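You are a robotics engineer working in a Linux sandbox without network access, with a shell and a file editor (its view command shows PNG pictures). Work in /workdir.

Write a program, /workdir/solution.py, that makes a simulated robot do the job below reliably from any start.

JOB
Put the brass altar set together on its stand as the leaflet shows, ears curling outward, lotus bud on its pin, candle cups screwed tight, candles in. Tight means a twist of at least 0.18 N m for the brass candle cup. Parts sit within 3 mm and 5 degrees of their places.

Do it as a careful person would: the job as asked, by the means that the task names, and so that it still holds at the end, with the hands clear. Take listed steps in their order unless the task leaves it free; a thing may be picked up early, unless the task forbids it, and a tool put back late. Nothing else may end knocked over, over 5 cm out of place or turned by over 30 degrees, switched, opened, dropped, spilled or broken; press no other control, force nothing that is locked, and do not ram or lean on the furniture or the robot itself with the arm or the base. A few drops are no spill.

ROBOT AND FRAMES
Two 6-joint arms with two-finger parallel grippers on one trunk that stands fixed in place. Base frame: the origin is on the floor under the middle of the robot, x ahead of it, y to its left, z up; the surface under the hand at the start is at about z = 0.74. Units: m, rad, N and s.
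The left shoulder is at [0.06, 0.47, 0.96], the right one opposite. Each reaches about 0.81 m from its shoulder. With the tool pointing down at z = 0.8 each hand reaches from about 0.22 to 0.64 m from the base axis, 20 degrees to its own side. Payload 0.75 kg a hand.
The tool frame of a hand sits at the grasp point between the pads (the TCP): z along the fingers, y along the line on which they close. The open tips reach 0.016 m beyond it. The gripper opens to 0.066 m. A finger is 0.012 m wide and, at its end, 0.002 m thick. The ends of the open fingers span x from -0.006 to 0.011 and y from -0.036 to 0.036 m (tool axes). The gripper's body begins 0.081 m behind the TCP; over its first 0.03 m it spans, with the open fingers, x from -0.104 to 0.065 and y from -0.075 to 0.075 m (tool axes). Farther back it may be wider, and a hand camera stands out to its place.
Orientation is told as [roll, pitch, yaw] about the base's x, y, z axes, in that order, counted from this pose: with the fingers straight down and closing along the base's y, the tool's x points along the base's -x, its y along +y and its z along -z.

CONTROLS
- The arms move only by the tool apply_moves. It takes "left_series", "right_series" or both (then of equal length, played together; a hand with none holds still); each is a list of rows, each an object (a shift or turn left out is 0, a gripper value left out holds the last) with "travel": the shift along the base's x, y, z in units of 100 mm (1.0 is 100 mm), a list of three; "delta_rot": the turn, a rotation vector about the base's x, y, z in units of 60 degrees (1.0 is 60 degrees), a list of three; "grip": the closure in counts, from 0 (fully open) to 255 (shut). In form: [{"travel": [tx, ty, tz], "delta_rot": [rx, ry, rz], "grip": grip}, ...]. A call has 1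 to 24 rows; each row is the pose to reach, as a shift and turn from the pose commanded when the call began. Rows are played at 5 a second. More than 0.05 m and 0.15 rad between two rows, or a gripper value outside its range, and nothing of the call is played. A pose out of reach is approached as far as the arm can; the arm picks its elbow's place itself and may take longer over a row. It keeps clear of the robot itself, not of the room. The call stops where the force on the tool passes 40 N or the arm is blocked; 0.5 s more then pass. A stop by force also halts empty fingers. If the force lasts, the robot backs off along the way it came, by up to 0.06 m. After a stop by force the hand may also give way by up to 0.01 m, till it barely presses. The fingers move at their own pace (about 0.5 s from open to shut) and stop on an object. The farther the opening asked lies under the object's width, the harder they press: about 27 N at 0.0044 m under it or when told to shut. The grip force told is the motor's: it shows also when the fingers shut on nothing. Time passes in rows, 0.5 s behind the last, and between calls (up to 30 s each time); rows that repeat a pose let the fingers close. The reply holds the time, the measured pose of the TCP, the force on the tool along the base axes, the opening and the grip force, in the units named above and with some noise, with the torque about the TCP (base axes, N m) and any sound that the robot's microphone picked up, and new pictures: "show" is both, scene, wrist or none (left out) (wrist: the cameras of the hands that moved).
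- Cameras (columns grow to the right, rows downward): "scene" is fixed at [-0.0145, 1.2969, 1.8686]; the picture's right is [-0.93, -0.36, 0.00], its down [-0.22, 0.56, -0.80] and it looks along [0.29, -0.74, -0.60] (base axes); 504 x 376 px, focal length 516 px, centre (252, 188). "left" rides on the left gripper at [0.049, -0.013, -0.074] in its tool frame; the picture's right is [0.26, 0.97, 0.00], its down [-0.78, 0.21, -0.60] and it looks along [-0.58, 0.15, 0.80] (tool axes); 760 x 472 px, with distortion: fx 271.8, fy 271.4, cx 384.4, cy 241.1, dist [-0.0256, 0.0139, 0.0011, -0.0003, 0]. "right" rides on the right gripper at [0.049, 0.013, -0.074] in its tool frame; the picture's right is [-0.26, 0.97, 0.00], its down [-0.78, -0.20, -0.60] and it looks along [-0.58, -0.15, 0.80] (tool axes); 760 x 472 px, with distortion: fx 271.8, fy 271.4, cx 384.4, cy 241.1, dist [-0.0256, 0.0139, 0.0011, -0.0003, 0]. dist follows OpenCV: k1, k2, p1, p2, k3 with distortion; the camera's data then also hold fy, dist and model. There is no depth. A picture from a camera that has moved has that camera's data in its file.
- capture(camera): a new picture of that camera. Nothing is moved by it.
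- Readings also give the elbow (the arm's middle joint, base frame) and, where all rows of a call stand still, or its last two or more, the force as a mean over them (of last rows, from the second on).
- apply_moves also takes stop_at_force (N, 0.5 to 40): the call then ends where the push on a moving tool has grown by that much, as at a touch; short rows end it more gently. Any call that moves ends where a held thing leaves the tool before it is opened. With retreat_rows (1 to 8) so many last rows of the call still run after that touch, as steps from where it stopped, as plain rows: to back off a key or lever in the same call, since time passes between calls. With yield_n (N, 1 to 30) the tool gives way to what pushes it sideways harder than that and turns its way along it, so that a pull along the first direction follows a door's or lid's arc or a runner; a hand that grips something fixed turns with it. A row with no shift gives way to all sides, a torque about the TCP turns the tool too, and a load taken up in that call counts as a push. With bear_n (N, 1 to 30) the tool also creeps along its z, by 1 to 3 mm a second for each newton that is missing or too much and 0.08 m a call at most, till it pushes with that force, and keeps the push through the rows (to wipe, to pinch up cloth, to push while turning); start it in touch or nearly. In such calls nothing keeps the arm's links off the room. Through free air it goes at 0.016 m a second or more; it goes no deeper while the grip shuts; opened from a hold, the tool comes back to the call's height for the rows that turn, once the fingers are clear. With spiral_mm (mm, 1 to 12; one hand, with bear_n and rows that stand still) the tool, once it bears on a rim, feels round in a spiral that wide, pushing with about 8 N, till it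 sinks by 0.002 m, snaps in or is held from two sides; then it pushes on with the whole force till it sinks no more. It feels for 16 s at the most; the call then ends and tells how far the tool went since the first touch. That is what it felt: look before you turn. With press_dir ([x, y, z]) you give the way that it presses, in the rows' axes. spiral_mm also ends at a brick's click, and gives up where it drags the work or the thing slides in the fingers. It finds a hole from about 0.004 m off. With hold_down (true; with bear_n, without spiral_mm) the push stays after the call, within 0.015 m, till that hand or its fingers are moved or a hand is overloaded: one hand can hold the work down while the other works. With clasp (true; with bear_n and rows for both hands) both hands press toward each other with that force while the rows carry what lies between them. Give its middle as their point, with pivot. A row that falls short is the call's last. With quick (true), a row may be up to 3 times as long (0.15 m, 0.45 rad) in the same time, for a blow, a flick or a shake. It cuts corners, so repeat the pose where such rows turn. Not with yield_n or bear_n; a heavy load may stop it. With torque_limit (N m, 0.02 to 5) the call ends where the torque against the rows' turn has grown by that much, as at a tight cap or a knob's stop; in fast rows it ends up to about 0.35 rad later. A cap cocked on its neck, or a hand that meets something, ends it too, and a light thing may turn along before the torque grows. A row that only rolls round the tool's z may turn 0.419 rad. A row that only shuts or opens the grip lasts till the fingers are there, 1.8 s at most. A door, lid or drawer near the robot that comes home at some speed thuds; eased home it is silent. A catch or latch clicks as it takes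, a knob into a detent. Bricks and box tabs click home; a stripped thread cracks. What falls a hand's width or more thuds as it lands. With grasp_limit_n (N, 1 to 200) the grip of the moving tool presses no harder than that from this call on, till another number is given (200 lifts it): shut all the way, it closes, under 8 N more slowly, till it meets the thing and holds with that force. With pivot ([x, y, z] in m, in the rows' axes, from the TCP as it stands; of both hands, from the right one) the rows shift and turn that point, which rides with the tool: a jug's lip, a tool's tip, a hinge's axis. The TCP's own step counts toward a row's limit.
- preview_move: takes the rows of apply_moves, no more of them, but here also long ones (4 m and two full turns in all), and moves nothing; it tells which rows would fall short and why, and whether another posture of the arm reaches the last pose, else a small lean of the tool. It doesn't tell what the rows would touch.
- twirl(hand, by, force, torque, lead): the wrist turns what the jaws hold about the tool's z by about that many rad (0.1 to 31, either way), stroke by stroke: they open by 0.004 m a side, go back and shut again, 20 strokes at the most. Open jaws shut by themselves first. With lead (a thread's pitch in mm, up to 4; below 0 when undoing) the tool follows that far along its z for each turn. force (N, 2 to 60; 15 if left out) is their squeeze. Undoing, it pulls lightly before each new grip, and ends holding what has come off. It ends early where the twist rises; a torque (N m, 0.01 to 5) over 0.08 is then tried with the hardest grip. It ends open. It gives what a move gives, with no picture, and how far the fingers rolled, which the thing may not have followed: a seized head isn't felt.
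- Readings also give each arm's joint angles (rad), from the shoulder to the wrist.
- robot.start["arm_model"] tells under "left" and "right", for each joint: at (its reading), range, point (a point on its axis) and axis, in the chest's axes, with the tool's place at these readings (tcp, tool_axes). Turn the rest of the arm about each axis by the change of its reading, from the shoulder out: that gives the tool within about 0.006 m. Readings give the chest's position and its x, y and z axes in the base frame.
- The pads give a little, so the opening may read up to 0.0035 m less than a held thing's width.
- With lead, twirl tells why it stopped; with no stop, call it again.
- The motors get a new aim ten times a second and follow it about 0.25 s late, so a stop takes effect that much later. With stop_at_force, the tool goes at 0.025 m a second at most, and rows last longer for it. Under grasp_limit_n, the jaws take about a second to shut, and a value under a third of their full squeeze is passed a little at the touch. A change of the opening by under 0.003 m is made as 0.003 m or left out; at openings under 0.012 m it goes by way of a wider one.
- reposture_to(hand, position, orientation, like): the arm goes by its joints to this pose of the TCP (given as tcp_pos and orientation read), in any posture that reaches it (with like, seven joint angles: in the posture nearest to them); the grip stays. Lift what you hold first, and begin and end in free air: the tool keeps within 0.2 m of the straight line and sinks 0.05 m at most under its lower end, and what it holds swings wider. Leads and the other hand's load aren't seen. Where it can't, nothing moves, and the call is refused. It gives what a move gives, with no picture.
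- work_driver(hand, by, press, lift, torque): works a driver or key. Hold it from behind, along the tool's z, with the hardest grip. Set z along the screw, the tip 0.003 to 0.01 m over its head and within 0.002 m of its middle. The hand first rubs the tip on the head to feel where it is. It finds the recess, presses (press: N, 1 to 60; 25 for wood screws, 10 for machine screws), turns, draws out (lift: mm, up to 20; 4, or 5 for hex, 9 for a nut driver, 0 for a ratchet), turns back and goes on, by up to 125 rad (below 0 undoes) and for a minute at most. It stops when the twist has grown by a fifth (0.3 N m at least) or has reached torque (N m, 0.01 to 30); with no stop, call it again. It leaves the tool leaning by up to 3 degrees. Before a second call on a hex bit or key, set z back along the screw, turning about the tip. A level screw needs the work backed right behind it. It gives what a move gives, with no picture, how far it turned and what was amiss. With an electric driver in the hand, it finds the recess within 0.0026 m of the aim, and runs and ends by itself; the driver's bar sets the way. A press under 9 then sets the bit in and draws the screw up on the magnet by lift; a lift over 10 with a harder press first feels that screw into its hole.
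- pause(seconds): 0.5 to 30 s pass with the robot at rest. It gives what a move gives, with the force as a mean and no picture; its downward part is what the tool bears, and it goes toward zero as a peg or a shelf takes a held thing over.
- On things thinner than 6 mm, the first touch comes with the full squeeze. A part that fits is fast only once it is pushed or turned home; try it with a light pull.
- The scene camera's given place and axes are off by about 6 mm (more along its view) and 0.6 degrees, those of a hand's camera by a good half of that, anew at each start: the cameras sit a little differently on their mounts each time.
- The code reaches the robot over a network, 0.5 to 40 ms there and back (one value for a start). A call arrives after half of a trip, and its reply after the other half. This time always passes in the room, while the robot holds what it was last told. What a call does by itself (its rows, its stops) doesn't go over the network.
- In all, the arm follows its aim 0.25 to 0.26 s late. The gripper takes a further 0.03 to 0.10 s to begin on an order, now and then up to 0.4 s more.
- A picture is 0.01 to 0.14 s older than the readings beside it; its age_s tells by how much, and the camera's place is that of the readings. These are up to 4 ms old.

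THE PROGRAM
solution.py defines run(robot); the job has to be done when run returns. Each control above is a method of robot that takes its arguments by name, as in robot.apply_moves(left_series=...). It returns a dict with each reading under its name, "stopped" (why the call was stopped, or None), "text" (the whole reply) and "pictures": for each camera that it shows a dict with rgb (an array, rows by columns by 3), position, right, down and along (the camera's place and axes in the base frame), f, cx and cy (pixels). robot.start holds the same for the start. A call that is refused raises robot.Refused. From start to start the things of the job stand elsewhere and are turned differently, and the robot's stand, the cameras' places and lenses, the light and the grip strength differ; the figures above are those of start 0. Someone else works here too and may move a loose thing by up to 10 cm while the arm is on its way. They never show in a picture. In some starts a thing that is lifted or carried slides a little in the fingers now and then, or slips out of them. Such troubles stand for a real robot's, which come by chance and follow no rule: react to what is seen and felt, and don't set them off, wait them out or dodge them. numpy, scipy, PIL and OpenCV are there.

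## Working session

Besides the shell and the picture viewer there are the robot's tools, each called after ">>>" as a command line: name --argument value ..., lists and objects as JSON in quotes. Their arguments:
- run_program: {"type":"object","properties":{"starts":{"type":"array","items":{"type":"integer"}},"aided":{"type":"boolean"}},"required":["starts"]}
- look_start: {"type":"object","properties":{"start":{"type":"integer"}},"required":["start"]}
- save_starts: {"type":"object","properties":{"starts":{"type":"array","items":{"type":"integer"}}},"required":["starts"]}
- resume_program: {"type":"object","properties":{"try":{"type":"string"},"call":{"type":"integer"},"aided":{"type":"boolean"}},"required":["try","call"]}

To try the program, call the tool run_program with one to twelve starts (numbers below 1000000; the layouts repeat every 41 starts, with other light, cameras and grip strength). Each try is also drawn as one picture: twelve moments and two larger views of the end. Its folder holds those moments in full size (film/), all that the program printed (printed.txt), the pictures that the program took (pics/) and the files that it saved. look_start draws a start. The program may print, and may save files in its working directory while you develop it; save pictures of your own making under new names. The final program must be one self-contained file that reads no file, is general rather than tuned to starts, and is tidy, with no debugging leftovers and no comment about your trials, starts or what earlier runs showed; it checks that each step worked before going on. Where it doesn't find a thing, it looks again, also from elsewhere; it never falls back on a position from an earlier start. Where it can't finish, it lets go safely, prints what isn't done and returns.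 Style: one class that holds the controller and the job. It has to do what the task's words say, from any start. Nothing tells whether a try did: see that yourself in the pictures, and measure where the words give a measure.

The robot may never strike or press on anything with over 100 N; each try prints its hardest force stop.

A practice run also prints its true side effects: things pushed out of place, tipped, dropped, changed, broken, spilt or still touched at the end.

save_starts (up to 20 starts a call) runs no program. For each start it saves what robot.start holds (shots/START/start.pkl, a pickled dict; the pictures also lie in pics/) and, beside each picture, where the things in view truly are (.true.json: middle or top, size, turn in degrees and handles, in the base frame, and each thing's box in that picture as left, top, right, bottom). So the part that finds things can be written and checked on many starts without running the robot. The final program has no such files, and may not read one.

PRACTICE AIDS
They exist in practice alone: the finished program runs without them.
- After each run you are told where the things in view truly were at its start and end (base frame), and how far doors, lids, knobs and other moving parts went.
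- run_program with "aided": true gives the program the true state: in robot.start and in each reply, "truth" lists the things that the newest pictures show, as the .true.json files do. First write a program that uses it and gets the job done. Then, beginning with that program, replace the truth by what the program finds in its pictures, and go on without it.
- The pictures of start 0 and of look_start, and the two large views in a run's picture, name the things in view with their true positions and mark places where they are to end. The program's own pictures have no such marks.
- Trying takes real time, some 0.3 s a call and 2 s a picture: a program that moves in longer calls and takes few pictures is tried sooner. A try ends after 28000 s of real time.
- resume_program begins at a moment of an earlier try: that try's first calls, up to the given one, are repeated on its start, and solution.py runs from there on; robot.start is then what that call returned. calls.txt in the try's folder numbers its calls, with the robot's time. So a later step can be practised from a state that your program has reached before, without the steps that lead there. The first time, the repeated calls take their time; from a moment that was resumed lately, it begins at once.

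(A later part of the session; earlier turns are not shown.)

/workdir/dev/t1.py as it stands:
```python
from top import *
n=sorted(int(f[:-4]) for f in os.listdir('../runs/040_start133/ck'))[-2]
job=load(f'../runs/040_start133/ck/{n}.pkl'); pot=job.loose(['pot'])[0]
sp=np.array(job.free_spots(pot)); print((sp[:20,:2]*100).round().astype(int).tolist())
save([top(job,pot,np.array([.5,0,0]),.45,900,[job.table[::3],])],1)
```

```bash
cd /workdir; cat src/i_work.py src/j_job.py
```

```text
    # ------------------------------------------------------------ looking

    def snap(self, arm):
        self.play(arm, arm.aim, show='wrist')
        return self.take_view(arm)

    def glance(self, arm, without=None):
        """A new picture, by which the estimate has been corrected."""
        view = self.snap(arm)
        for thing in self.things:
            if thing is not without and norm(place_of(thing)[:3, 3] - view.pose[:3, 3]) < 0.4:
                self.observe(view, thing)
        return view

    def look(self, arm, target, slack=None):
        """Tells whether a new picture shows the target where it is thought to be."""
        return self.observe(self.glance(arm, target), target, 0.27, slack).taken

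    def inspect(self, shape, pose):
        """Close pictures of a thing from several sides."""
        point = carry(pose, shape.middle[None])[0]
        arm, views = self.nearest_arm(point), []
        axes = pointing(*lattice((30, 15), (180, 15)).T * DEG)
        tools = frame(point - (0.05 + shape.radius) * axes[..., 2], axes)
        eyes = (tools @ arm.camera.local)[:, :3, 3]
        costs = self.path_costs(arm, np.stack([tools] * 3, 1), OPEN, self.obstacles())
        self.make_way(arm)
        while len(views) < 4 and costs.min() < UNFIT:
            self.travel(arm, joints_for(arm, tools[costs.argmin()]))
            views.append(self.glance(arm))
            costs += 12 * np.exp(-(norm(eyes - eyes[costs.argmin()], axis=1) / 0.1) ** 2)
        return views

    def tour(self, arm):
        """Pictures of the table from all round; each survey takes them from other places."""
        side, views = np.sign(arm.shoulder[1]), []
        shift = 0.025 * np.array([np.sin(2 * self.surveys), np.sin(4 * self.surveys), min(self.surveys, 1)])
        self.make_way(arm)
        for x, y, z, tilt, heading, roll in TOUR:
            axes = pointing(tilt * DEG, -side * heading * DEG, -side * roll * DEG)
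            self.travel(arm, inverse(arm, frame(shift + (x, side * y, z), axes)))
            if arm.opening < OPEN - 3 * MM:
                self.grip(arm, OPEN)
            views.append(self.snap(arm))
        return views

    def survey(self):
        """Finds whatever is not where it was thought to be; the first time, also the cameras' places and the table."""
        views = [self.snap(arm) for arm in self.arms]
        views += [view for arm in self.arms for view in self.tour(arm)]
        first, self.surveys = self.table is None, self.surveys + 1
        afresh = first or self.setbacks == PATIENCE - 1
        self.forget(*(thing for thing in self.things if thing.kind == 'holder' or (afresh and not thing.done)))
        for arm in self.arms if first else []:
            self.calibrate_camera(arm, [view for view in views if view.arm is arm])
        self.find_stand(views)
        if not afresh:
            self.refine(views)
        self.find_parts(views, () if afresh else self.fallen if self.setbacks < 2 else ORDER)
        self.find_seated(views)
        if first:
            self.map_table(views)
        if self.unfound(ORDER):
            self.find_strays(views)
        self.suspects = []
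        self.read(self.reply)

    # ------------------------------------------------------------ taking and leaving parts

    def approach(self, arm, thing, path, opening):
        """Brings the open fingers round a thing, along a path that is corrected by looking; tells the last pose."""
        self.make_way(arm)
        self.travel(arm, joints_for(arm, path[0], joints_for(arm, path[2])))
        self.grip(arm, opening)
        path = inv(place_of(thing)) @ path
        for waypoint in path[:2]:
            self.glide(arm, place_of(thing) @ waypoint)
            if not thing.done:
                self.loosen(thing, doubt(1.5, 0, 0, 1.5))
            if not self.look(arm, thing):
                raise RuntimeError(f'the {thing.kind} is not where it was')
        self.glide(arm, place_of(thing) @ shifted(path[2], 0.3 * gap(path[1], path[2])[:3]))
        self.settle(arm, place_of(thing) @ path[2], 1.6 * MM)
        return path[2]

    def pick(self, move):
        arm, thing, socket = move.arm, move.thing, move.thing.parent
        grasp = self.approach(arm, thing, move.path, open_for(self.grasps[thing.kind].widths[move.grasp]))
        self.grip(arm, 0, WAX_SQUEEZE if thing.kind == 'candle' else FULL_SQUEEZE)
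        if arm.opening < 3 * MM:
            raise RuntimeError(f'the fingers missed the {thing.kind}')
        hold = inv(arm.local) @ place_of(thing)
        hold[1, 3] -= (hold @ grasp)[1, 3]
        self.restate(thing, arm.local @ hold, IN_HAND, arm)
        self.load(arm, thing)
        start = arm.local
        if socket:
            self.draw_out(arm)
        for share in (1,) if socket else (0.5, 1):
            self.glide(arm, shifted(start, share * (LIFT if socket else BERTH) * UP), free=share == 1)
        self.check_hold(arm)
        if socket and socket.kind == 'holder' and self.look(arm, socket, doubt(4, 12, 8, 4)):
            if place_of(socket)[2, 3] > TABLE + 7 * MM:
                self.glide(arm, start, free=False)
                self.let_go(arm, socket, BACK_OFF * UP)
                raise RuntimeError(f'the holder hangs on the {thing.kind}')

    def push(self, move):
        """Slides a part along with the fingertips."""
        arm, path = move.arm, move.path
        self.approach(arm, move.thing, path, PUSH_OPENING)
        start, ahead, away = arm.local, gap(path[5], path[2])[:3], gap(path[0], path[2])[:3]
        for shift in ahead, 0.7 * ahead, 0.7 * ahead + away:
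            self.glide(arm, shifted(start, shift), free=False)

    def draw_out(self, arm):
        """Draws the held part out of its hole, upright and rocking, so that a light holder does not hang on it."""
        pose, count = place_of(arm.held), np.arange(22)
        rocks = 2.5 * DEG * np.sin(0.9 * count)[:, None] * euler('Z', 0.25 * count)[:, :, 0]
        steps = np.c_[np.outer(np.maximum(count - 2, 0), MM * UP), np.cross(pose[:3, 2], UP) + rocks]
        self.follow(arm, nudged(pose, steps) @ inv(arm.held.local), free=False)

    def check_hold(self, arm):
        self.loosen(arm.held, CREEP)
        if arm.opening < 3 * MM or not self.look(arm, arm.held, SLIDE):
            raise RuntimeError(f'the {arm.held.kind} has slipped')

    def lower(self, arm, goal, depth):
        """Lowers the held part toward the tool's goal until it meets something; tells the height left."""
        lag = 3.5 * MM + give(arm) * (3.5 + arm.weight / 2)
        height = left = arm.local[2, 3] - goal[2, 3]
        while True:
            sliding = height > 14 * MM and left < min(depth - 10 * MM, height + 4 * MM)
            height -= 8 * MM if sliding else 3 * MM
            self.glide(arm, shifted(goal, height * UP), free=False)
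            left = arm.local[2, 3] - goal[2, 3]
            if left - height > lag + 3 * MM * sliding or height < -lag - 2 * MM:
                return left

    def rub(self, arm, goal):
        """Rubs the held part on what it has met, in a widening spiral; tells the shift at which it sank, if it did."""
        top = arm.local[2, 3]
        pressed = shifted(goal, (top - goal[2, 3] - 3.5 * MM - 1.5 * give(arm)) * UP)
        for arc in SPIRAL:
            self.follow(arm, shifted(pressed, arc), free=False)
            if arm.local[2, 3] < top - 2 * MM:
                return (arm.local - goal)[:3, 3] * (1 - UP)

    def release_path(self, arm, seat):
        """The cost and the tool's path for leaving the held part at a seat; the fingertips may just touch down."""
        thing, spare = arm.held, 3 * MM * UP
        hold = Record(poses=inv(thing.local)[None], widths=np.array([arm.opening]), turns=self.grasps[thing.kind].turns)
        (cost,), (path,) = self.handlings(arm, thing, shifted(place_of(seat), spare), seat.depth + HOVER, hold)
        return cost, shifted(path, -spare)

    def insert(self, arm, seat, rest):
        """Brings the held part down into its seat, feeling for the mouth if need be; tells whether it went in."""
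        def seated():
            return place_of(seat) @ rest @ inv(arm.held.local)

        self.glide(arm, shifted(seated(), (seat.depth + 10 * MM) * UP))
        self.check_hold(arm)
        goal, home = seated(), np.clip(seat.depth / 2, 3.5 * MM, 7 * MM)
        self.settle(arm, shifted(goal, (seat.depth + 3 * MM) * UP), 1.2 * MM)
        left = self.lower(arm, goal, seat.depth)
        for _ in range(3):
            shift = self.rub(arm, goal) if seat.parent and left > home else None
            if shift is None:
                break
            left = self.lower(arm, shifted(goal, shift), seat.depth)
        self.look(arm, arm.held, SLIDE)
        miss = gap(place_of(arm.held), place_of(seat))
        threaded = arm.held.kind in THREADED and miss[2] < min(seat.depth - 8 * MM, 0.04) and norm(miss[:2]) < 4 * MM
        if miss[2] < home or threaded:
            return True
        self.glide(arm, shifted(goal, (seat.depth + HOVER) * UP), free=False)
        self.check_hold(arm)
        return False

    def put(self, arm, seat):
        """Leaves the held part at a seat; the way there is planned anew whenever the part has turned in the fingers."""
        thing = arm.held
        for yaw in np.array([0, 0, 4, -4, 0]) * DEG:
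            (cost, path), hold = self.release_path(arm, seat), thing.local
            if cost >= UNFIT:
                raise RuntimeError(f'the {thing.kind} sits badly in the fingers')
            rest = inv(place_of(seat)) @ path[2] @ hold @ upright(0, 0, 0, yaw)
            self.travel(arm, joints_for(arm, path[5], joints_for(arm, path[2])))
            self.check_hold(arm)
            if thing.local[:3, 2] @ hold[:3, 2] > np.cos(6 * DEG) and self.insert(arm, seat, rest):
                break
        else:
            raise RuntimeError(f'the {thing.kind} does not go in')
        self.let_go(arm, seat.parent, gap(path[0], path[2])[:3])
        if seat.final and thing.kind in THREADED:
            thing.local = seat.local

    def confirm(self, thing):
        """Counts a part as in place if it sits close to a seat; any other is taken up again."""
        pose = place_of(thing)
        level = norm(pose[:2, 2]) * thing.shape.radius < 3 * MM and pose[2, 2] > 0
        for seat in self.seats(thing.kind):
            miss = gap(pose, place_of(seat))
            if norm(miss[:3]) < 9 * MM and (thing.kind in THREADED or (level and miss[2] < 4 * MM)):
                thing.done, thing.seat = True, seat
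                if thing.kind in STACK:
                    self.restate(thing, place_of(seat), doubt(0.2, 3 if thing.kind == 'cup' else 0.3, 0.3), seat.parent)

    def let_go(self, arm, parent, away):
        thing = arm.held
        self.load(arm, None)
        self.glide(arm, arm.local, free=False)
        self.restate(thing, place_of(thing), doubt(1.5, 2, 3, 3), parent)
        self.grip(arm, open_for(arm.opening))
        start = arm.local
        for share in (0.45, 1):
            self.glide(arm, shifted(start, share * away))

    def set_aside(self, arm):
        """Sets whatever the hand still holds down on a free spot of the table."""
        thing = arm.held
        if arm.opening < 3 * MM:
            self.lose(thing)
            return self.load(arm, None)
        anyhow = frame(axes=pointing(25 * DEG, np.arange(-60, 61, 30) * DEG)) @ thing.local
        anyhow = shifted(anyhow, (TABLE - min(carry(anyhow[0], thing.shape.corners)[:, 2].min(), -0.02)) * UP)
        ways = []
        for spot, rest in itertools.product(self.free_spots(thing, self.arms)[:24], [*ways_down(thing), *anyhow]):
            cost, path = self.release_path(arm, Record(parent=None, local=shifted(rest, spot), depth=0.015))
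            ends = np.array([arm.q, joints_for(arm, path[2], arm.q)])
            cost += np.ptp(ends, axis=0).max() + hoist(arm, ends) + 8 * norm(rest[:3, 2] - UP)
            ways.append(Record(cost=cost, path=path))
        path = min(ways, key=cost_of).path
        self.travel(arm, joints_for(arm, path[5], joints_for(arm, path[2])))
        self.lower(arm, path[2], 0.05)
        self.let_go(arm, None, gap(path[0], path[2])[:3])
        if tumbled(thing):
            self.lose(thing)

    # ------------------------------------------------------------ screwing

    def wind(self, stroke, start, end):
        """Turns the tool about the cup's axis from one angle of the stroke to another; tells the twist then felt."""
        arm, angles = stroke.arm, np.linspace(start, end, int(abs(end - start) / 0.11) + 2)[1:]
        self.follow(arm, upright(*place_of(stroke.cup)[:3, 3], angles) @ stroke.hold, free=end > start)
        return self.reply[arm.side + '_torque'] @ arm.local[:3, 2] / arm.local[2, 2]

    def screw(self, cup):
        """Runs a cup down its thread stroke by stroke, in small steps once the twist rises, until it is tight."""
        stroke, opening = self.best_stroke(cup), open_for(self.grasps['cup'].widths[0])
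        arm, angle, turned, strained, twists = stroke.arm, 0.0, 0.0, 0.0, [0.04]
        self.approach(arm, cup, stroke.path, opening)
        while turned < 7 * 2 * np.pi and cup.twist < 1.5 * TIGHT and (cup.twist < 1.15 * TIGHT or strained < 60 * DEG):
            if turned == 0 or angle < 3 * DEG - stroke.half:
                self.grip(arm, opening)
                self.wind(stroke, angle, stroke.half)
                self.grip(arm, 0)
                angle = stroke.half
            idle = min(np.median(twists), 0.07)
            rising = max(twists[-3:]) - idle > 0.07
            step = min((7 if rising else 28) * DEG, angle + stroke.half)
            twists.append(self.wind(stroke, angle, angle - step))
            angle, turned, strained = angle - step, turned + step, (strained + step) * rising
            cup.twist = max(twists[-8:]) - idle if turned > 2 * np.pi else 0.0
        self.grip(arm, opening)
        self.wind(stroke, angle, 0)
        self.glide(arm, stroke.path[0])
        self.loosen(self.stand, doubt(3, 0, 0, 1.2))
        self.restate(cup, shifted(place_of(cup.seat), -THREAD * MM * UP), doubt(0.2, 1.5, 0.3), self.stand)
        self.look(arm, cup)

    # ------------------------------------------------------------ the whole job

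    def make(self, move):
        if move.seat:
            self.pick(move)
            self.put(move.arm, move.seat)
        else:
            self.push(move)
        if not move.seat or (move.thing.kind != 'ear' and move.seat.local[2, 2] < 0.99):
            self.lose(move.thing)
            self.survey()
        elif self.look(move.arm, move.thing, doubt(5, 5, 8, 8)):
            self.confirm(move.thing)
        else:
            raise RuntimeError(f'the {move.thing.kind} is not where it was left')

    def step(self):
        """Takes the leaflet's next step; tells whether there was one."""
        for kind in ORDER:
            for cup in self.mounted(kind):
                if kind == 'cup' and cup.twist < TIGHT:
                    self.screw(cup)
                    return True
            if self.seats(kind):
                self.make(self.next_move(kind))
                return True
        return False

    def clear_hands(self):
        for arm in self.arms:
            if arm.held:
                self.set_aside(arm)
            if self.reply[arm.side + '_finger_force'] > 3:
                self.grip(arm, open_for(arm.opening))

    def work(self):
        """Frees the hands, looks at the table anew and works through what is left of the leaflet."""
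        self.clear_hands()
        self.survey()
        for move in filter(None, map(self.early_move, self.loose())):
            self.make(move)
        while self.step():
            self.steps += 1
            if self.steps + self.surveys > STEPS:
                raise RuntimeError('the job takes too many steps')

    def withdraw(self):
        self.clear_hands()
        self.park(self.arms)

    def persist(self, task):
        """Begins a task again after each trouble, until several rounds have brought no more parts into place."""
        most, self.setbacks = 0, 0
        while self.setbacks < PATIENCE:
            try:
                return task()
            except (RuntimeError, ValueError, self.robot.Refused) as trouble:
                print('Trouble:', trouble)
            count = sum(thing.done for thing in self.things)
            most, self.setbacks = max(most, count), 0 if count > most else self.setbacks + 1

    def assemble(self):
        self.persist(self.work)
        self.persist(self.withdraw)
        missing = [kind for kind in ORDER if len(self.mounted(kind)) < count_of(kind)]
        loose = ['cup not tight' for cup in self.mounted('cup') if cup.twist < TIGHT]
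        undone = [f'{kind} not in its place' for kind in missing] + loose
        print('Not done: ' + ', '.join(undone) + '.' if undone else 'The altar set stands complete.')


def run(robot):
    AltarJob(robot).assemble()
```

```bash
cd /workdir; cat src/e_estimate.py src/f_find.py
```

```text
# ---------------------------------------------------------------- the job

def place_of(member):
    """The pose in the base frame of a member whose own pose is told in its parent's frame."""
    return member.local if member.parent is None else place_of(member.parent) @ member.local


def tumbled(thing):
    """Tells whether a thing lies otherwise than parts are laid out; an ear does so on its back."""
    return place_of(thing)[2, 0] > 0.7 if thing.kind == 'ear' else place_of(thing)[2, 2] < 0.8


def ways_down(thing):
    """The poses, but for their place, in which a thing may be set down on the table."""
    return np.concatenate([rests(thing.kind)[::3]] + [poises(thing.kind, thing.shape)] * int(tumbled(thing)))


def cost_of(way):
    return way.cost


def doubt(across, up=0.1, lean=0.1, yaw=0.1):
    """Standard deviations of a pose, from mm and degrees."""
    return np.array([across * MM, across * MM, up * MM, lean * DEG, lean * DEG, yaw * DEG])


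def leeway(thing, doubts):
    """A root of the covariance that doubts about a thing's pose make; a held thing turns about the pads."""
    held = thing.parent is not None and thing.parent.kind == 'arm'
    return lever((thing.local[:3, 3] - PAD * MM) * held) * doubts


class AltarJob:
    """Keeps a joint estimate of the arms' errors and the parts' poses, and assembles the set with it."""

    def __init__(self, robot):
        self.robot, self.shapes, self.reply = robot, make_shapes(), robot.start
        self.grasps = {kind: make_grasps(kind) for kind in ORDER}
        self.members, self.things, self.spread = [], [], np.zeros((0, 0))
        self.arms = [self.enrol_arm(side) for side in ('left', 'right')]
        self.stand = self.enrol_thing('stand', frame(), doubt(30, yaw=6))
        self.stand.done = True
        trunk = [lathe([(95, 0), (95, 260)], *arm.shoulder[:2] / MM) for arm in self.arms]
        self.fixtures = [(make_shape(trunk + [block([(186, 650, 0), (186, 650, 104)])]), upright(0, 0, TABLE))]
        self.table, self.fallen, self.suspects = None, set(), []
        self.steps = self.surveys = self.setbacks = 0
        self.read(robot.start)

    # ------------------------------------------------------------ the estimate

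    def enrol(self, doubts, **fields):
        first = len(self.spread)
        self.spread = block_diag(self.spread, np.diag(doubts ** 2))
        self.members.append(Record(slot=slice(first, len(self.spread)), **fields))
        return self.members[-1]

    def enrol_arm(self, side):
        start = self.robot.start
        arm = self.enrol(ARM_DOUBT, kind='arm', parent=None, errors=np.zeros(len(ARM_DOUBT)),
                         **vars(make_arm(side, start)))
        self.load(arm, None)
        arm.q, pose = read_arm(arm, start)
        arm.aim = arm.q
        arm.camera = self.enrol(doubt(3, 3, 0.25, 0.25), kind='camera', parent=arm,
                                local=inv(pose) @ camera_pose(start['pictures'][side]))
        return arm

    def enrol_thing(self, kind, pose, doubts, parent=None):
        thing = self.enrol(doubts, kind=kind, shape=self.shapes[kind], done=False, twist=0.0)
        self.restate(thing, pose, doubts, parent)
        self.things.append(thing)
        return thing

    def restate(self, thing, pose, doubts, parent=None):
        """Forgets what was known of a thing's pose; the doubts are told in its parent's axes."""
        thing.parent, thing.local = parent, pose if parent is None else inv(place_of(parent)) @ pose
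        self.spread[thing.slot], self.spread[:, thing.slot] = 0, 0
        self.loosen(thing, doubts)

    def locate(self, arm, q):
        """Takes new joint readings; the part of the arm's error that no model explains fades with the distance."""
        kept = np.exp(-norm(q - arm.q))
        slack = np.arange(len(self.spread))[arm.slot][SLACK]
        self.spread[slack] *= kept
        self.spread[:, slack] *= kept
        self.spread[slack, slack] += (1 - kept ** 2) * ARM_DOUBT[SLACK] ** 2
        arm.errors[SLACK] *= kept
        arm.q, arm.local = q, true_pose(arm, q)
        changed = np.array([true_pose(arm, q, errors) for errors in arm.errors + 1e-5 * np.eye(len(arm.errors))])
        arm.slopes = gap(changed, arm.local).T / 1e-5

    def motion(self, member, point):
        """The step of a member about a point, in base axes, for a unit step of each unknown."""
        slopes = np.zeros((6, len(self.spread)))
        while member is not None:
            pose = place_of(member)
            own = member.slopes if member.kind == 'arm' else np.kron(np.eye(2), (pose @ inv(member.local))[:3, :3])
            slopes[:, member.slot], member = lever(point - pose[:3, 3]) @ own, member.parent
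        return slopes

    def correct(self, link, spread, step, information):
        """Kalman update with a fitted step of the six combinations of unknowns in `link`."""
        gain = self.spread @ link.T
        change = gain @ np.linalg.solve(spread, step)
        self.spread -= gain @ np.linalg.solve(np.eye(6) + information @ spread, information) @ gain.T
        for member in self.members:
            if member.kind == 'arm':
                member.errors += change[member.slot]
                member.local = true_pose(member, member.q)
            else:
                member.local = nudged(member.local, change[member.slot])

    def take_view(self, arm):
        """The arm's newest picture, without the fingers' part of it."""
        view = make_view(self.reply['pictures'][arm.side])
        view.arm, view.q, view.opening = arm, arm.q, arm.opening
        self.mask_fingers(view)
        return view

    def mask_fingers(self, view):
        view.pose = place_of(view.arm.camera)
        covered = silhouette(view, [solid * MM for solid in finger_solids(view.opening)], view.arm.local)
        view.free = packed(cv2.erode(1 - covered, np.ones((7, 7)), borderValue=0))

    def scenery(self, without=()):
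        return [(thing.shape, place_of(thing)) for thing in self.things if thing not in without]

    def loosen(self, thing, doubts):
        self.spread[thing.slot, thing.slot] += leeway(thing, doubts) @ leeway(thing, doubts).T

    def measure(self, view, thing, slack=0.0, tries=1):
        """Fits one thing in a view, within the estimate's doubts and any slack beyond them."""
        view.pose, pose = place_of(view.arm.camera), place_of(thing)
        link = self.motion(thing, pose[:3, 3]) - self.motion(view.arm.camera, pose[:3, 3])
        distance, own = norm(pose[:3, 3] - view.pose[:3, 3]), link[:, thing.slot] @ leeway(thing, slack)
        error = np.repeat([0.1 * MM + distance / 1000, 0.2 * MM / thing.shape.radius], 3)
        spread = link @ self.spread @ link.T + np.diag(error ** 2) + own @ own.T
        found = fit(view, thing.shape, pose, spread, self.scenery([thing]), tries)
        return Record(link=link, spread=spread, **vars(found))

    def observe(self, view, thing, least=0.35, slack=None):
        """Corrects the estimate by one thing if enough of its edges show; with slack, the thing may have moved."""
        found = self.measure(view, thing)
        if slack is not None:
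            moved = self.measure(view, thing, slack, 4)
            margin = 0.08 if found.surprise < 4.5 else -0.04
            if moved.support > max(found.support + margin, 0.35) and moved.count > 0.6 * found.count:
                self.loosen(thing, slack)
                found = moved
        found.taken = found.support > least and found.surprise < 6
        if found.taken:
            self.correct(found.link, found.spread, found.step, found.information)
            view.pose = place_of(view.arm.camera)
        return found

    def calibrate_camera(self, arm, views):
        """Finds the camera's place on the hand from the open fingers, which stand still in its pictures."""
        still = np.percentile([view.rgb for view in views], 80, axis=0)
        view = make_view(dict(self.robot.start['pictures'][arm.side], rgb=still))
        view.foreground = packed((110 - still[..., 1]) / 60)
        fingers = make_shape(finger_solids(views[0].opening)[:4], rim_only=True)
        view.arm = arm
        return self.observe(view, self.enrol(doubt(0.1), kind='fingers', shape=fingers, parent=arm, local=frame()))

    # ------------------------------------------------------------ finding things

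    def revisit(self, view):
        self.locate(view.arm, view.q)
        view.pose = place_of(view.arm.camera)

    def spot_stand(self, view):
        """The best pose for the stand's board in one view, by foreground on it and table round it, and its score."""
        x, y, yaw = lattice((0.24, 0.02), (0.36, 0.02), (90 * DEG, 10 * DEG)).T
        inside = np.c_[lattice((168, 42), (48, 48)), np.full(27, 24)] * MM
        around = np.linspace(oblong(208, 88, 12), np.roll(oblong(208, 88, 12), 1, 0), 8, endpoint=False) * MM

        def filled(poses, points):
            spots = project(view, carry(poses, points.reshape(-1, 3)))
            return ((sample(view.foreground, spots) - 0.5) * sample(view.free, spots)).mean(1)

        return best_pose(lambda poses: filled(poses, inside) - filled(poses, around),
                         upright(x + 0.52, y, TABLE, yaw + np.pi / 2))

    def find_stand(self, views):
        """Finds the stand and, from how it shows in all views, the errors of both arms."""
        spots = []
        for view in views:
            self.revisit(view)
            self.mask_fingers(view)
            spots.append(self.spot_stand(view))
        order = np.argsort([-score for score, _ in spots])
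        self.restate(self.stand, spots[order[0]][1], doubt(30, yaw=6))
        sightings = 0
        for i in order:
            self.revisit(views[i])
            sightings += self.observe(views[i], self.stand).taken
        if sightings < 2:
            raise RuntimeError('the stand does not show')

    def explain(self, views, things):
        """Takes the things' silhouettes out of what is still to be explained in the views."""
        for view, thing in itertools.product(views, things):
            covered = cv2.dilate(silhouette(view, thing.shape.solids, place_of(thing)), None)
            view.unexplained = view.unexplained * (1 - covered)

    def candidates(self, views, kind):
        """The likeliest poses of a kind of part among its ways to rest on the table, each with its score."""
        shape, ways, maps, peaks, found = self.shapes[kind], rests(kind), {}, [], []
        for rest in ways:
            corners = carry(rest, shape.corners)
            level = round(corners[(norm(corners[:, :2], axis=1) + 0.02 * corners[:, 2]).argmax(), 2], 2)
            if level not in maps:
                maps[level] = occupancy(views, level)
            answer = cv2.filter2D(maps[level], -1, footprint(shape, rest[:3, :3]))
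            top = (answer == cv2.dilate(answer, np.ones((13, 13)))) & (answer > 0.12)
            peaks += [(value, shifted(rest, point)) for value, point in zip(answer[top], GROUND[top])]
        for _, pose in sorted(peaks, key=lambda peak: -peak[0])[:14]:
            near, others = clearest(views, pose[:3, 3]), self.scenery()
            for size in (2.5, 1):
                x, y, yaw = size * lattice((3 * MM, MM), (3 * MM, MM), (3.2 * DEG * (len(ways) > 1), 1.6 * DEG)).T
                poses = nudged(pose, np.c_[x, y, np.zeros((len(x), 3)), yaw])
                scores = match(near, shape, poses, others)[0]
                pose = poses[scores.argmax()]
            bonus = 0.3 * (bore_shows(near, shape, pose) - 0.5) if kind in THREADED and pose[2, 2] > 0.9 else 0
            found.append(Record(kind=kind, pose=pose, score=scores.max() + bonus))
        return found

    def pick_out(self, kinds, found):
        """Shares the candidates' places out among the wanted kinds; None for one that doesn't show."""
        places = []
        for entry in sorted(found, key=score_of, reverse=True):
            middle = carry(entry.pose, self.shapes[entry.kind].middle[None])[0, :2]
            place = next((place for place in places if norm(place['middle'] - middle) < 0.022), None)
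            if place is None:
                places.append({'middle': middle, entry.kind: entry})
            else:
                place.setdefault(entry.kind, entry)
        scores = np.array([[place[kind].score if kind in place else 0 for place in places] + [0.4] * len(kinds)
                           for kind in kinds])
        return [places[j][kinds[i]] if j < len(places) else None for i, j in zip(*linear_sum_assignment(-scores))]

    def stock_holder(self, views, holder):
        """Turns the holder's model so that what stands in it fits, and adds those candles and ears."""
        near = clearest(views, holder.local[:3, 3], 9)

        def score(kind, pose):
            poses = shifted(pose, lattice((3, 1), (3, 1), (0, 1)) * MM)
            return match(near, self.shapes[kind], poses, self.scenery(), (edginess,))[0].max()

        def stock(base):
            places = [[('candle', base @ upright(x * MM, 0, CANDLE_SEAT * MM))] for x in CANDLE_HOLES]
            places += [[('ear', base @ upright(x * MM, 0, HOLDER_TOP * MM, yaw)) for yaw in (0, np.pi)] for x in SLOTS]
            found = [max((Record(kind=kind, pose=pose, score=score(kind, pose)) for kind, pose in ways),
                         key=score_of) for ways in places]
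            return base, [entry for entry in found if entry.score > 0.4]

        holder.local, found = max(stock(holder.local), stock(holder.local @ upright(0, 0, 0, np.pi)),
                                  key=lambda way: sum(entry.score for entry in way[1]))
        for entry in found:
            self.enrol_thing(entry.kind, entry.pose, doubt(0.7, 0.3, 1.5, 2), holder)

    def unfound(self, kinds):
        known = [thing.kind for thing in self.things]
        return [kind for kind in kinds for _ in range(count_of(kind) - known.count(kind))]

    def find_parts(self, views, without):
        """Finds missing things that stand on the table as they were laid out, the largest first."""
        for view in views:
            self.revisit(view)
            view.unexplained = view.free
        self.explain(views, self.things)
        for group in ('holder',), ('pot', 'lid'), ('bud', 'cup', *THREADED), ('ear',):
            kinds, known = self.unfound(kind for kind in group if kind not in without), len(self.things)
            found = [entry for kind in dict.fromkeys(kinds) for entry in self.candidates(views, kind)]
            for entry in filter(None, self.pick_out(kinds, found) if kinds else []):
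                thing = self.enrol_thing(entry.kind, entry.pose, doubt(3, yaw=3))
                if entry.kind == 'holder':
                    self.stock_holder(views, thing)
            self.explain(views, self.things[known:])

    def find_seated(self, views):
        """Counts as in place what shows in a seat, also a missing part that has slid there by itself."""
        for kind in dict.fromkeys(self.unfound(ORDER)):
            for seat in self.seats(kind):
                self.enrol_thing(kind, place_of(seat), doubt(0.5, 1, 1, 1), seat.parent)
        self.refine(views)
        self.forget(*(lid for lid in self.loose(['lid']) if lid.parent and not self.knob_shows(views, lid)))
        for thing in self.loose():
            self.confirm(thing)

    def knob_shows(self, views, lid):
        """Tells a lid from the rim of the open pot, which has much the same outline."""
        pose = place_of(lid)
        return fitted_support(clearest(views, pose[:3, 3]), self.shapes['knob'], pose, self.scenery([lid])) > 0.35

    def set_off(self, view):
        """Makes the board, the holder and the leaflet count as background, and explains all else that is known."""
        grounds = [(thing.shape.solids[:1], place_of(thing)) for thing in self.things if thing.kind not in ORDER]
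        for solids, pose in [(shape.solids, pose) for shape, pose in self.fixtures] + grounds:
            ground = cv2.dilate(silhouette(view, solids, pose), None) * view.free > 0
            if ground.any():
                view.foreground[ground] = warmer(view.warmth[ground], np.median(view.warmth[ground]))
        view.unexplained = view.free * (1 - silhouette(view, self.stand.shape.solids[1:], place_of(self.stand)))
        self.explain([view], [thing for thing in self.things if thing.kind in ORDER])
        return view

    def stray_at(self, views, middle):
        """The missing part, and its pose, that best explains what shows near a point."""
        near, others, found = clearest(views, middle, 6), self.scenery(), [Record(score=0.0)]
        for kind in dict.fromkeys(self.unfound(ORDER)):
            shape = self.shapes[kind]
            spins = np.arange(0, 1 if kind in TURNED else 360 if kind == 'ear' else 180, 45) * DEG
            for entry in tumbled_poses(near, shape, spins, middle, others):
                if clearances(carry(entry.pose, shape.middle[None]), np.zeros(1), others).min() > 2 * MM:
                    score = fitted_support(near, shape, entry.pose, others) + min(entry.score, 0.5) + entry.score / 5
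                    found.append(Record(kind=kind, middle=middle, pose=entry.pose, score=score))
        return max(found, key=score_of)

    def find_strays(self, views):
        """Looks for the parts that are still missing in any pose, first in the views and then from close by."""
        for view in views:
            self.revisit(view)
            self.set_off(view)
        self.read(self.reply)
        size = min(0.6 * self.shapes[kind].radius for kind in self.unfound(ORDER))
        middles = [middle for middle in blobs(np.array([occupancy(views, level) for level in LEVELS]), size)
                   if norm((self.table - middle)[:, :2], axis=1).min() < 0.05
                   and clearances(middle[None], np.zeros(1), self.fixtures).min() > 0]
        guesses = [self.stray_at(views, middle) for middle in middles[:len(self.unfound(ORDER)) + 5]]
        guesses = sorted((guess for guess in guesses if guess.score > 0.8), key=score_of, reverse=True)
        self.suspects = [(self.shapes[guess.kind], guess.pose) for guess in guesses]
        for guess, suspect in zip(guesses, self.suspects):
            close = [self.set_off(view) for view in self.inspect(*suspect)] if self.unfound(ORDER) else []
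            entry = self.stray_at(views + close, guess.middle)
            if entry.score > 0.95:
                thing = self.enrol_thing(entry.kind, entry.pose, doubt(2, 1.5, 5, 5))
                for view in close:
                    self.revisit(view)
                    self.observe(view, thing)
                self.read(self.reply)

    def refine(self, views):
        """Corrects the estimate by all views, and forgets the things that do not show where they are thought to be."""
        self.things.sort(key=lambda thing: -thing.shape.radius)
        evidence = np.array([20.0 * thing.done - 1 for thing in self.things])
        for view in views:
            self.revisit(view)
            for i, thing in enumerate(self.things):
                found = self.observe(view, thing)
                evidence[i] += (found.support - (0.22 if thing.done else 0.38)) * found.count
        self.forget(*itertools.compress(self.things, evidence < 0))

    def forget(self, *lost):
        self.things = [thing for thing in self.things
                       if thing is self.stand or (thing not in lost and thing.parent not in lost)]

    def lose(self, thing):
        """Forgets a part that may have come to lie in any pose."""
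        self.fallen.add(thing.kind)
        self.forget(thing)

    def map_table(self, views):
        """Notes the table's top, and the leaflet behind the stand as an obstacle."""
        filled = occupancy(views, TABLE)
        labels, stats = cv2.connectedComponentsWithStats((filled < 0.04).astype(np.uint8))[1:3]
        rim = ConvexHull(GROUND[labels == 1 + stats[1:, cv2.CC_STAT_AREA].argmax()][:, :2]).equations
        spots = GROUND[::4, ::4].reshape(-1, 3)
        self.table = spots[(spots[:, :2] @ rim[:, :2].T + rim[:, 2]).max(1) < -0.045]
        x, y, yaw = lattice((0.09, 0.006), (0.2, 0.007), (16 * DEG, 2 * DEG)).T
        taken = packed(filled / 0.12)

        def covered(poses, inset):
            corners = oblong(25, LEAFLET_SPAN - inset, 0, 25 + inset)[[1, 0, 3, 2]] * MM
            points = carry(poses, np.linspace(corners[:-1], corners[1:], 16).reshape(-1, 3))
            return sample(taken, (points - GROUND[0, 0])[..., 1::-1] / GRID) @ np.tile([1, 3, 1], 16)

        leaflet = make_shape([block([(50, LEAFLET_SPAN + 6, z + dz) for dz in (0, 25)], 44 + z / 4)
                              for z in range(0, 300, 25)])
        behind = upright(x + self.stand.local[0, 3] + 0.2, y + self.stand.local[1, 3], TABLE, yaw)
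        self.fixtures.append((leaflet, best_pose(lambda poses: covered(poses, 5) - covered(poses, -5), behind)[1]))
```

```bash
cd /workdir; cat build.sh dev/overlay.py dev/e19.py; cat /tmp/t1.py; cat dev/lib.py | head -60; ls runs/046_start165/pics | wc -l; df -h /workdir | tail -1
```

```text
#!/bin/bash
cd /workdir
if [ -z "$1" ]; then cat src/[a-z]_*.py > solution.py; else cat src/[a-z]_*.py dev/overlay.py dev/$1.py > solution.py; fi
python3 dev/names.py; python3 -c "import ast;ast.parse(open('/workdir/solution.py').read())"; wc -l solution.py

import pickle,time,os,traceback
np.set_printoptions(suppress=True,precision=1,linewidth=200)
K6=np.array([1e3]*3+[57.3]*3)
class Logged:
    def __init__(s,robot,first=0):
        s.r=robot; s.start=robot.start; s.Refused=robot.Refused; s.log=[]; s.n=first-1; s.note('start',{},robot.start)
    def note(s,name,kw,o):
        s.n+=1; o['n']=s.n
        d={k:v for k,v in o.items() if k!='pictures'}; d['pictures']={h:{k:v for k,v in p.items() if k!='rgb'} for h,p in o.get('pictures',{}).items()}
        s.log.append((name,kw,d))
        if o.get('stopped') or 'out of reach' in o.get('text',''): print('   !! #%d'%s.n,o.get('stopped'),[l for l in o['text'].split('\n') if 'reach' in l])
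        for l in o.get('text','').split('\n'):
            if 'sound' in l.lower() or 'heard' in l.lower(): print('   ~~ #%d'%s.n,l)
    def __getattr__(s,name):
        def f(**kw):
            try: o=getattr(s.r,name)(**kw)
            except s.Refused as e: s.n+=1; print('   !! refused',e); raise
            s.note(name,kw,o); return o
        return f
    def save(s): pickle.dump(s.log,open('log.pkl','wb'))
def state_of(job):
    d={k:v for k,v in vars(job).items() if k not in('robot','shapes','grasps','reply','views')}
    return d
class Dev(AltarJob):
    verbose=True
    def checkpoint(s,tag=''):
        n=s.robot.n; os.makedirs('ck',exist_ok=True); import gzip
        pickle.dump(state_of(s),gzip.open('ck/%d.pkl'%n,'wb',1)); print('CK #%d t=%.0f rss %d'%(n,s.reply['t'],__import__('resource').getrusage(0).ru_maxrss/1e3),tag)
    def truth_near(s,thing):
        c=carry(place_of(thing),thing.shape.middle[None])[0]
        T=[t for t in s.reply.get('truth',[]) if thing.kind in t['name'] and not(thing.kind=='candle' and 'cup' in t['name'])]
        if not T: return ''
        t=min(T,key=lambda t:norm(t['centre']-c)); return 'true %s z%s tilt %s yaw %s'%(np.array(t['centre'][:2])*1e3,np.array(t.get('foot_top_z',0))*1e3-740,t.get('tilt'),t.get('yaw'))
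    def observe(s,view,thing,*a,**k):
        before=thing.local; f=AltarJob.observe(s,view,thing,*a,**k); s.seen.append((thing,f,before)); return f
    def snap(s,arm):
        s.seen=[]; v=AltarJob.snap(s,arm); s.last=v; return v
    def look(s,arm,target,*a,**k):
        r=AltarJob.look(s,arm,target,*a,**k); T=place_of(target)
        s.looks.append(Record(n=s.robot.n,side=arm.side,pose=s.last.pose,tool=arm.local,opening=arm.opening,things=[(t.kind,place_of(t)) for t in s.things],target=s.things.index(target) if target in s.things else -1))
        f=[f for t,f,b in s.seen if t is target][-1]; st=[f for t,f,b in s.seen if t is s.stand]
        bad=' '.join('%s:%.2f'%(t.kind,f.support) for t,f,b in s.seen if f.count>30 and not f.taken and t is not target)
        print('  look #%d %s sup %.2f n%d sur %.1f step %s | stand %s | at %s lean %.1f'%(s.robot.n,target.kind,f.support,f.count,f.surprise,f.step*K6,'%.2f %.1f'%(st[0].support,st[0].surprise) if st else '',(T[:3,3]-TABLE*UP)*1e3,np.degrees(np.arccos(min(1,T[2,2])))),s.truth_near(target),('bad '+bad) if bad else '')
        return r
    def glide(s,arm,goal,*a,**k):
        r=AltarJob.glide(s,arm,goal,*a,**k)
        if s.verbose: print('    glide #%d z %.1f err %s F %s'%(s.robot.n,goal[2,3]*1e3-740,gap(arm.local,goal)*K6,np.array(s.reply[arm.side+'_contact_force'])),'lags',*['%.2f/%.2f'%tuple(x) for x in np.degrees(arm.lags[1:3])])
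        return r
    def swing(s,arm,q):
        q0=arm.q
        try: r=AltarJob.swing(s,arm,q)
        except s.robot.Refused: print('   from',np.degrees(q0),'to',np.degrees(q)); raise
        if s.verbose: print('    swing #%d %s q %s miss %s'%(s.robot.n,arm.side,np.degrees(q).round().astype(int),np.degrees(q-arm.q)))
        return r
    def grip(s,arm,*a,**k):
        r=AltarJob.grip(s,arm,*a,**k); print('    grip #%d open %.1f force %.1f'%(s.robot.n,arm.opening*1e3,s.reply[arm.side+'_finger_force'])); return r
    def wind(s,st,a0,angle,**k):
        r=AltarJob.wind(s,st,a0,angle,**k); arm=st.arm
        if arm.opening<.03: print('    wind #%d to %.0f twist %.2f err %s F %s'%(s.robot.n,np.degrees(angle),r,gap(arm.local,upright(*place_of(st.cup)[:3,3],angle)@st.hold)*K6,np.array(s.reply[arm.side+'_contact_force'])))
        return r
    def best_stroke(s,cup):
        st=AltarJob.best_stroke(s,cup); print('STROKE',st.arm.side,'half %.0f tilt %.0f cost %.1f'%(np.degrees(st.half),np.degrees(np.arccos(-st.hold[2,2])),st.cost)); return st
    def step(s):
        s.checkpoint(); return AltarJob.step(s)
    def survey(s):
        t=time.process_time(); AltarJob.survey(s); print('SURVEY %d cpu %.0f:'%(s.surveys,time.process_time()-t),' '.join('%s(%.0f,%.0f)'%(t.kind,*place_of(t)[:2,3]*1e3) for t in s.things if not t.done))
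    def pick(s,m):
        T=m.path[2]; print('PICK %s %s at %s cost %.1f tilt %.0f head %.0f -> %s %s'%(m.thing.kind,m.arm.side,place_of(m.thing)[:2,3]*1e3,m.cost,np.degrees(np.arccos(-T[2,2])),np.degrees(np.arctan2(T[1,2],T[0,2])),'seat' if m.seat.final else 'relay',place_of(m.seat)[:2,3]*1e3))
        return AltarJob.pick(s,m)
    def push(s,m):
        print('PUSH',m.thing.kind,m.arm.side,place_of(m.thing)[:3,3]*1e3,gap(m.path[5],m.path[2])[:3]*1e3,m.cost); NOTES.append('push '+m.thing.kind); return AltarJob.push(s,m)
def begin(robot,resume=None):
    if resume:
        import gzip
        tag,n=resume; job=Dev.__new__(Dev); vars(job).update(pickle.load(gzip.open('/workdir/runs/%s/ck/%d.pkl'%(tag,n))))
        job.robot=Logged(robot,n); job.shapes=make_shapes(); job.grasps={k:make_grasps(k) for k in ORDER}; job.seen=[]; job.looks=[]
        for t in job.things: t.shape=job.shapes[t.kind]; vars(t).setdefault('twist',0.0)
        if not hasattr(job,'surveys'):
            job.surveys=1
            for a in job.arms: a.lags=np.zeros((6,2)); a.lag_spread=LAG_DOUBT[:, None] ** 2 * np.eye(2)
        vars(job).setdefault('fallen',set()); vars(job).setdefault('steps',0); job.suspects=[]; job.stand.done=True; job.read(robot.start)
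    else:
        Dev.seen=[]; job=Dev(Logged(robot)); job.looks=[]; job.seen=[]
    return job
_state_of=state_of
def state_of(job): return {k:v for k,v in _state_of(job).items() if k not in('seen','looks','last')}
def finish(job):
    job.robot.save(); pickle.dump(job.looks,open('looks.pkl','wb'))
WANT=dict(bell=(135,791),vase=(135,828),pan=(135,858),neck=(135,878),cup=(135,907),candle=(135,937.5),pot=(0,807),ear=(61.5,846),lid=(0,862),bud=(0,895))
def verdict(job):
    T={}
    for cam in('scene','left','right'):
        for t in job.robot.capture(camera=cam).get('truth',[]): T[tuple(t['centre'])]=t
    T=list(T.values()); kind=lambda t:next((k for k in ORDER if k in t['name']),None)
    B=[np.array(t['centre'])*1e3 for t in T if kind(t)=='bell']
    if len(B)<2: return print('VERDICT no truth',len(T))
    c=(B[0]+B[1])/2; u=(B[0]-B[1])/norm(B[0]-B[1]); out=[]; n=0; worst=(0,0)
    for t in T:
        k=kind(t)
        if k is None or 'holder' in t['name'] or 'block' in t['name']: continue
        p=np.array(t['centre'])*1e3; a=(p-c)@u; e=norm(c+u*np.sign(a)*WANT[k][0]+UP*(WANT[k][1]-c[2])-p); n+=1
        dy=abs((t['yaw']-np.degrees(np.arctan2(u[1],u[0]))+90)%180-90) if k in('pot','ear','lid') else 0
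        if e>2.6 or t['tilt']>4 or dy>4: out.append('%s off %.1f tilt %d yaw %.0f'%(k,e,t['tilt'],dy))
        else: worst=(max(worst[0],e),max(worst[1],t['tilt'],dy))
    print('VERDICT %d seen, worst %.1f mm %.0f deg, twists %s'%(n,*worst,['%.2f'%t.twist for t in job.mounted('cup')]),'BAD(%d) '%len(out)+'; '.join(out[:3]) if out else 'OK')
import builtins
NOTES=[]
def print(*a,**k):
    builtins.print(*a,**k)
    if a and isinstance(a[0],str) and a[0]=='Trouble:': NOTES.append('#%d %s'%(JOB[0].robot.n,a[1]))
JOB=[]
def play_out(job,work):
    JOB.append(job)
    try: work()
    except Exception: traceback.print_exc(file=__import__('sys').stdout); NOTES.append(traceback.format_exc()[-300:])
    print('\n'*1800,end=''); print('; '.join(NOTES)[:600]); verdict(job); finish(job)
def run(robot):
    job=begin(robot,('042_start70',1118))
    def work():
        try:
            while job.step(): pass
            job.park(job.arms)
        except RuntimeError as e: print('Trouble:',e); job.assemble()
    play_out(job,work)
import sys; sys.path.insert(0,'/workdir/dev')
from dry import *
def one(n):
    job=load('/workdir/runs/042_start70/ck/%d.pkl'%n); out=[]
    for _ in range(4):
        if not job.seats('ear'): break
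        t=time.time(); m=job.next_move('ear')
        if not m.seat: out.append('push %.1f'%m.cost); break
        out.append(describe(m)+' tilt %.0f up %s %ds'%(np.degrees(np.arccos(-m.path[2][2,2])),m.seat.local[2,:3],time.time()-t)); mount(job,m.thing,m.seat)
    return out
for r in Pool(2).imap(one,(1118,1743)): print(r)
import pickle,time,glob,sys,os
from mont import mont
def load_src():
    return ''.join(open(f).read() for f in sorted(glob.glob('/workdir/src/[a-z]_*.py')))
open('/tmp/built.py','w').write(load_src())
exec(compile(load_src(),'/tmp/built.py','exec'))
np.set_printoptions(suppress=True,precision=2,linewidth=190)
def run_dir(tag): return '/workdir/runs/'+tag
def load_log(tag):
    d=run_dir(tag); L=pickle.load(open(d+'/log.pkl','rb'))
    F={h:iter(sorted(glob.glob(f'{d}/pics/*_{h}.png'),key=lambda f:int(os.path.basename(f).split('_')[0]))) for h in('left','right','scene')}
    for name,kw,o in L:
        for h,p in o['pictures'].items(): p['file']=next(F[h],None)
    return L
def with_rgb(o):
    for p in o['pictures'].values():
        if 'rgb' not in p: p['rgb']=cv2.imread(p['file'])[:,:,::-1].copy()
    return o
def draw(view,items,k=1,roi=None,img=None,flip=True):
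    im=cv2.resize((view.rgb if img is None else img)[:,:,::-1].copy(),None,fx=k,fy=k,interpolation=cv2.INTER_CUBIC)
    for i,(S,T,*c) in enumerate(items):
        o=outline(view,S,T,[x[:2] for x in items[:i]+items[i+1:]],spacing=3/k**.5)
        for u,v in (o.spots+.5)*k-.5: cv2.circle(im,(int(round(u)),int(round(v))),0 if k<3 else 1,c[0] if c else (255,0,255),-1)
    if roi is not None:
        x0,y0,x1,y1=[int(a*k) for a in roi]; P=2000; im=cv2.copyMakeBorder(im,P,P,P,P,cv2.BORDER_CONSTANT)[y0+P:y1+P,x0+P:x1+P]
    return np.ascontiguousarray(im[::-1,::-1] if flip else im)
def label(im,t): cv2.putText(im,str(t),(4,16),0,.55,(0,255,255),2); return im
def save(ims,nc,name='a'): cv2.imwrite(f'/workdir/dev/v/{name}.png',mont(list(ims),nc))
class Fake:
    def __init__(s,start): s.start=start
def survey_views(tag):
    L=load_log(tag); job=AltarJob(Fake(with_rgb(L[0][2]))); views=[]; truth={}
    for n,kw,o in L:
        job.read(with_rgb(o))
        for a in job.arms:
            if a.side in o['pictures']: views.append(job.take_view(a))
        for t in o.get('truth',[]): truth[tuple(t['centre'])]=t
    return job,views,list(truth.values())
TAGS=['012_start%d'%i for i in(0,1,2,4,8,10,22,36)]
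NM=dict(bell='bell',vase='vase',pan='pan',neck='neck',cup='cup',bud='bud',pot='pot',lid='lid',ear='ear',candle='altar candle')
def middle(t):
    c=carry(place_of(t),t.shape.corners); return (c.min(0)+c.max(0))/2 if t.kind!='ear' else carry(place_of(t),t.shape.middle[None])[0]
def compare(job,truth):
    P=[]
    for t in truth:
        k=[k for k,v in NM.items() if v in t['name']]
        c=[x for x in job.things if k and x.kind==k[0]]
        if k: 
            if not c: print('   MISSING',t); continue
            x=min(c,key=lambda x:norm(middle(x)-t['centre'])); P.append((k[0],middle(x)[:2],np.array(t['centre'][:2])))
    A=np.array([p[1] for p in P]); B=np.array([p[2] for p in P]); ok=np.array([p[0]!='ear' for p in P])&(norm(A-B,axis=1)<.02)
    a,b=A[ok].mean(0),B[ok].mean(0); u,v=A[ok]-a,B[ok]-b; th=np.arctan2((u[:,0]*v[:,1]-u[:,1]*v[:,0]).sum(),(u*v).sum()); sc=(norm(v)/norm(u))
    e=((A-a)@euler('Z',th)[:2,:2].T*sc+b-B)*1e3
    print('   shift',(a-b)*1e3,'turn %.2f scale %.4f'%(np.degrees(th),sc),' '.join('%s%.1f'%(p[0][:2],x) for p,x in zip(P,norm(e,axis=1))))
1248
/dev/vda        252G   11G   71G  14% /
```

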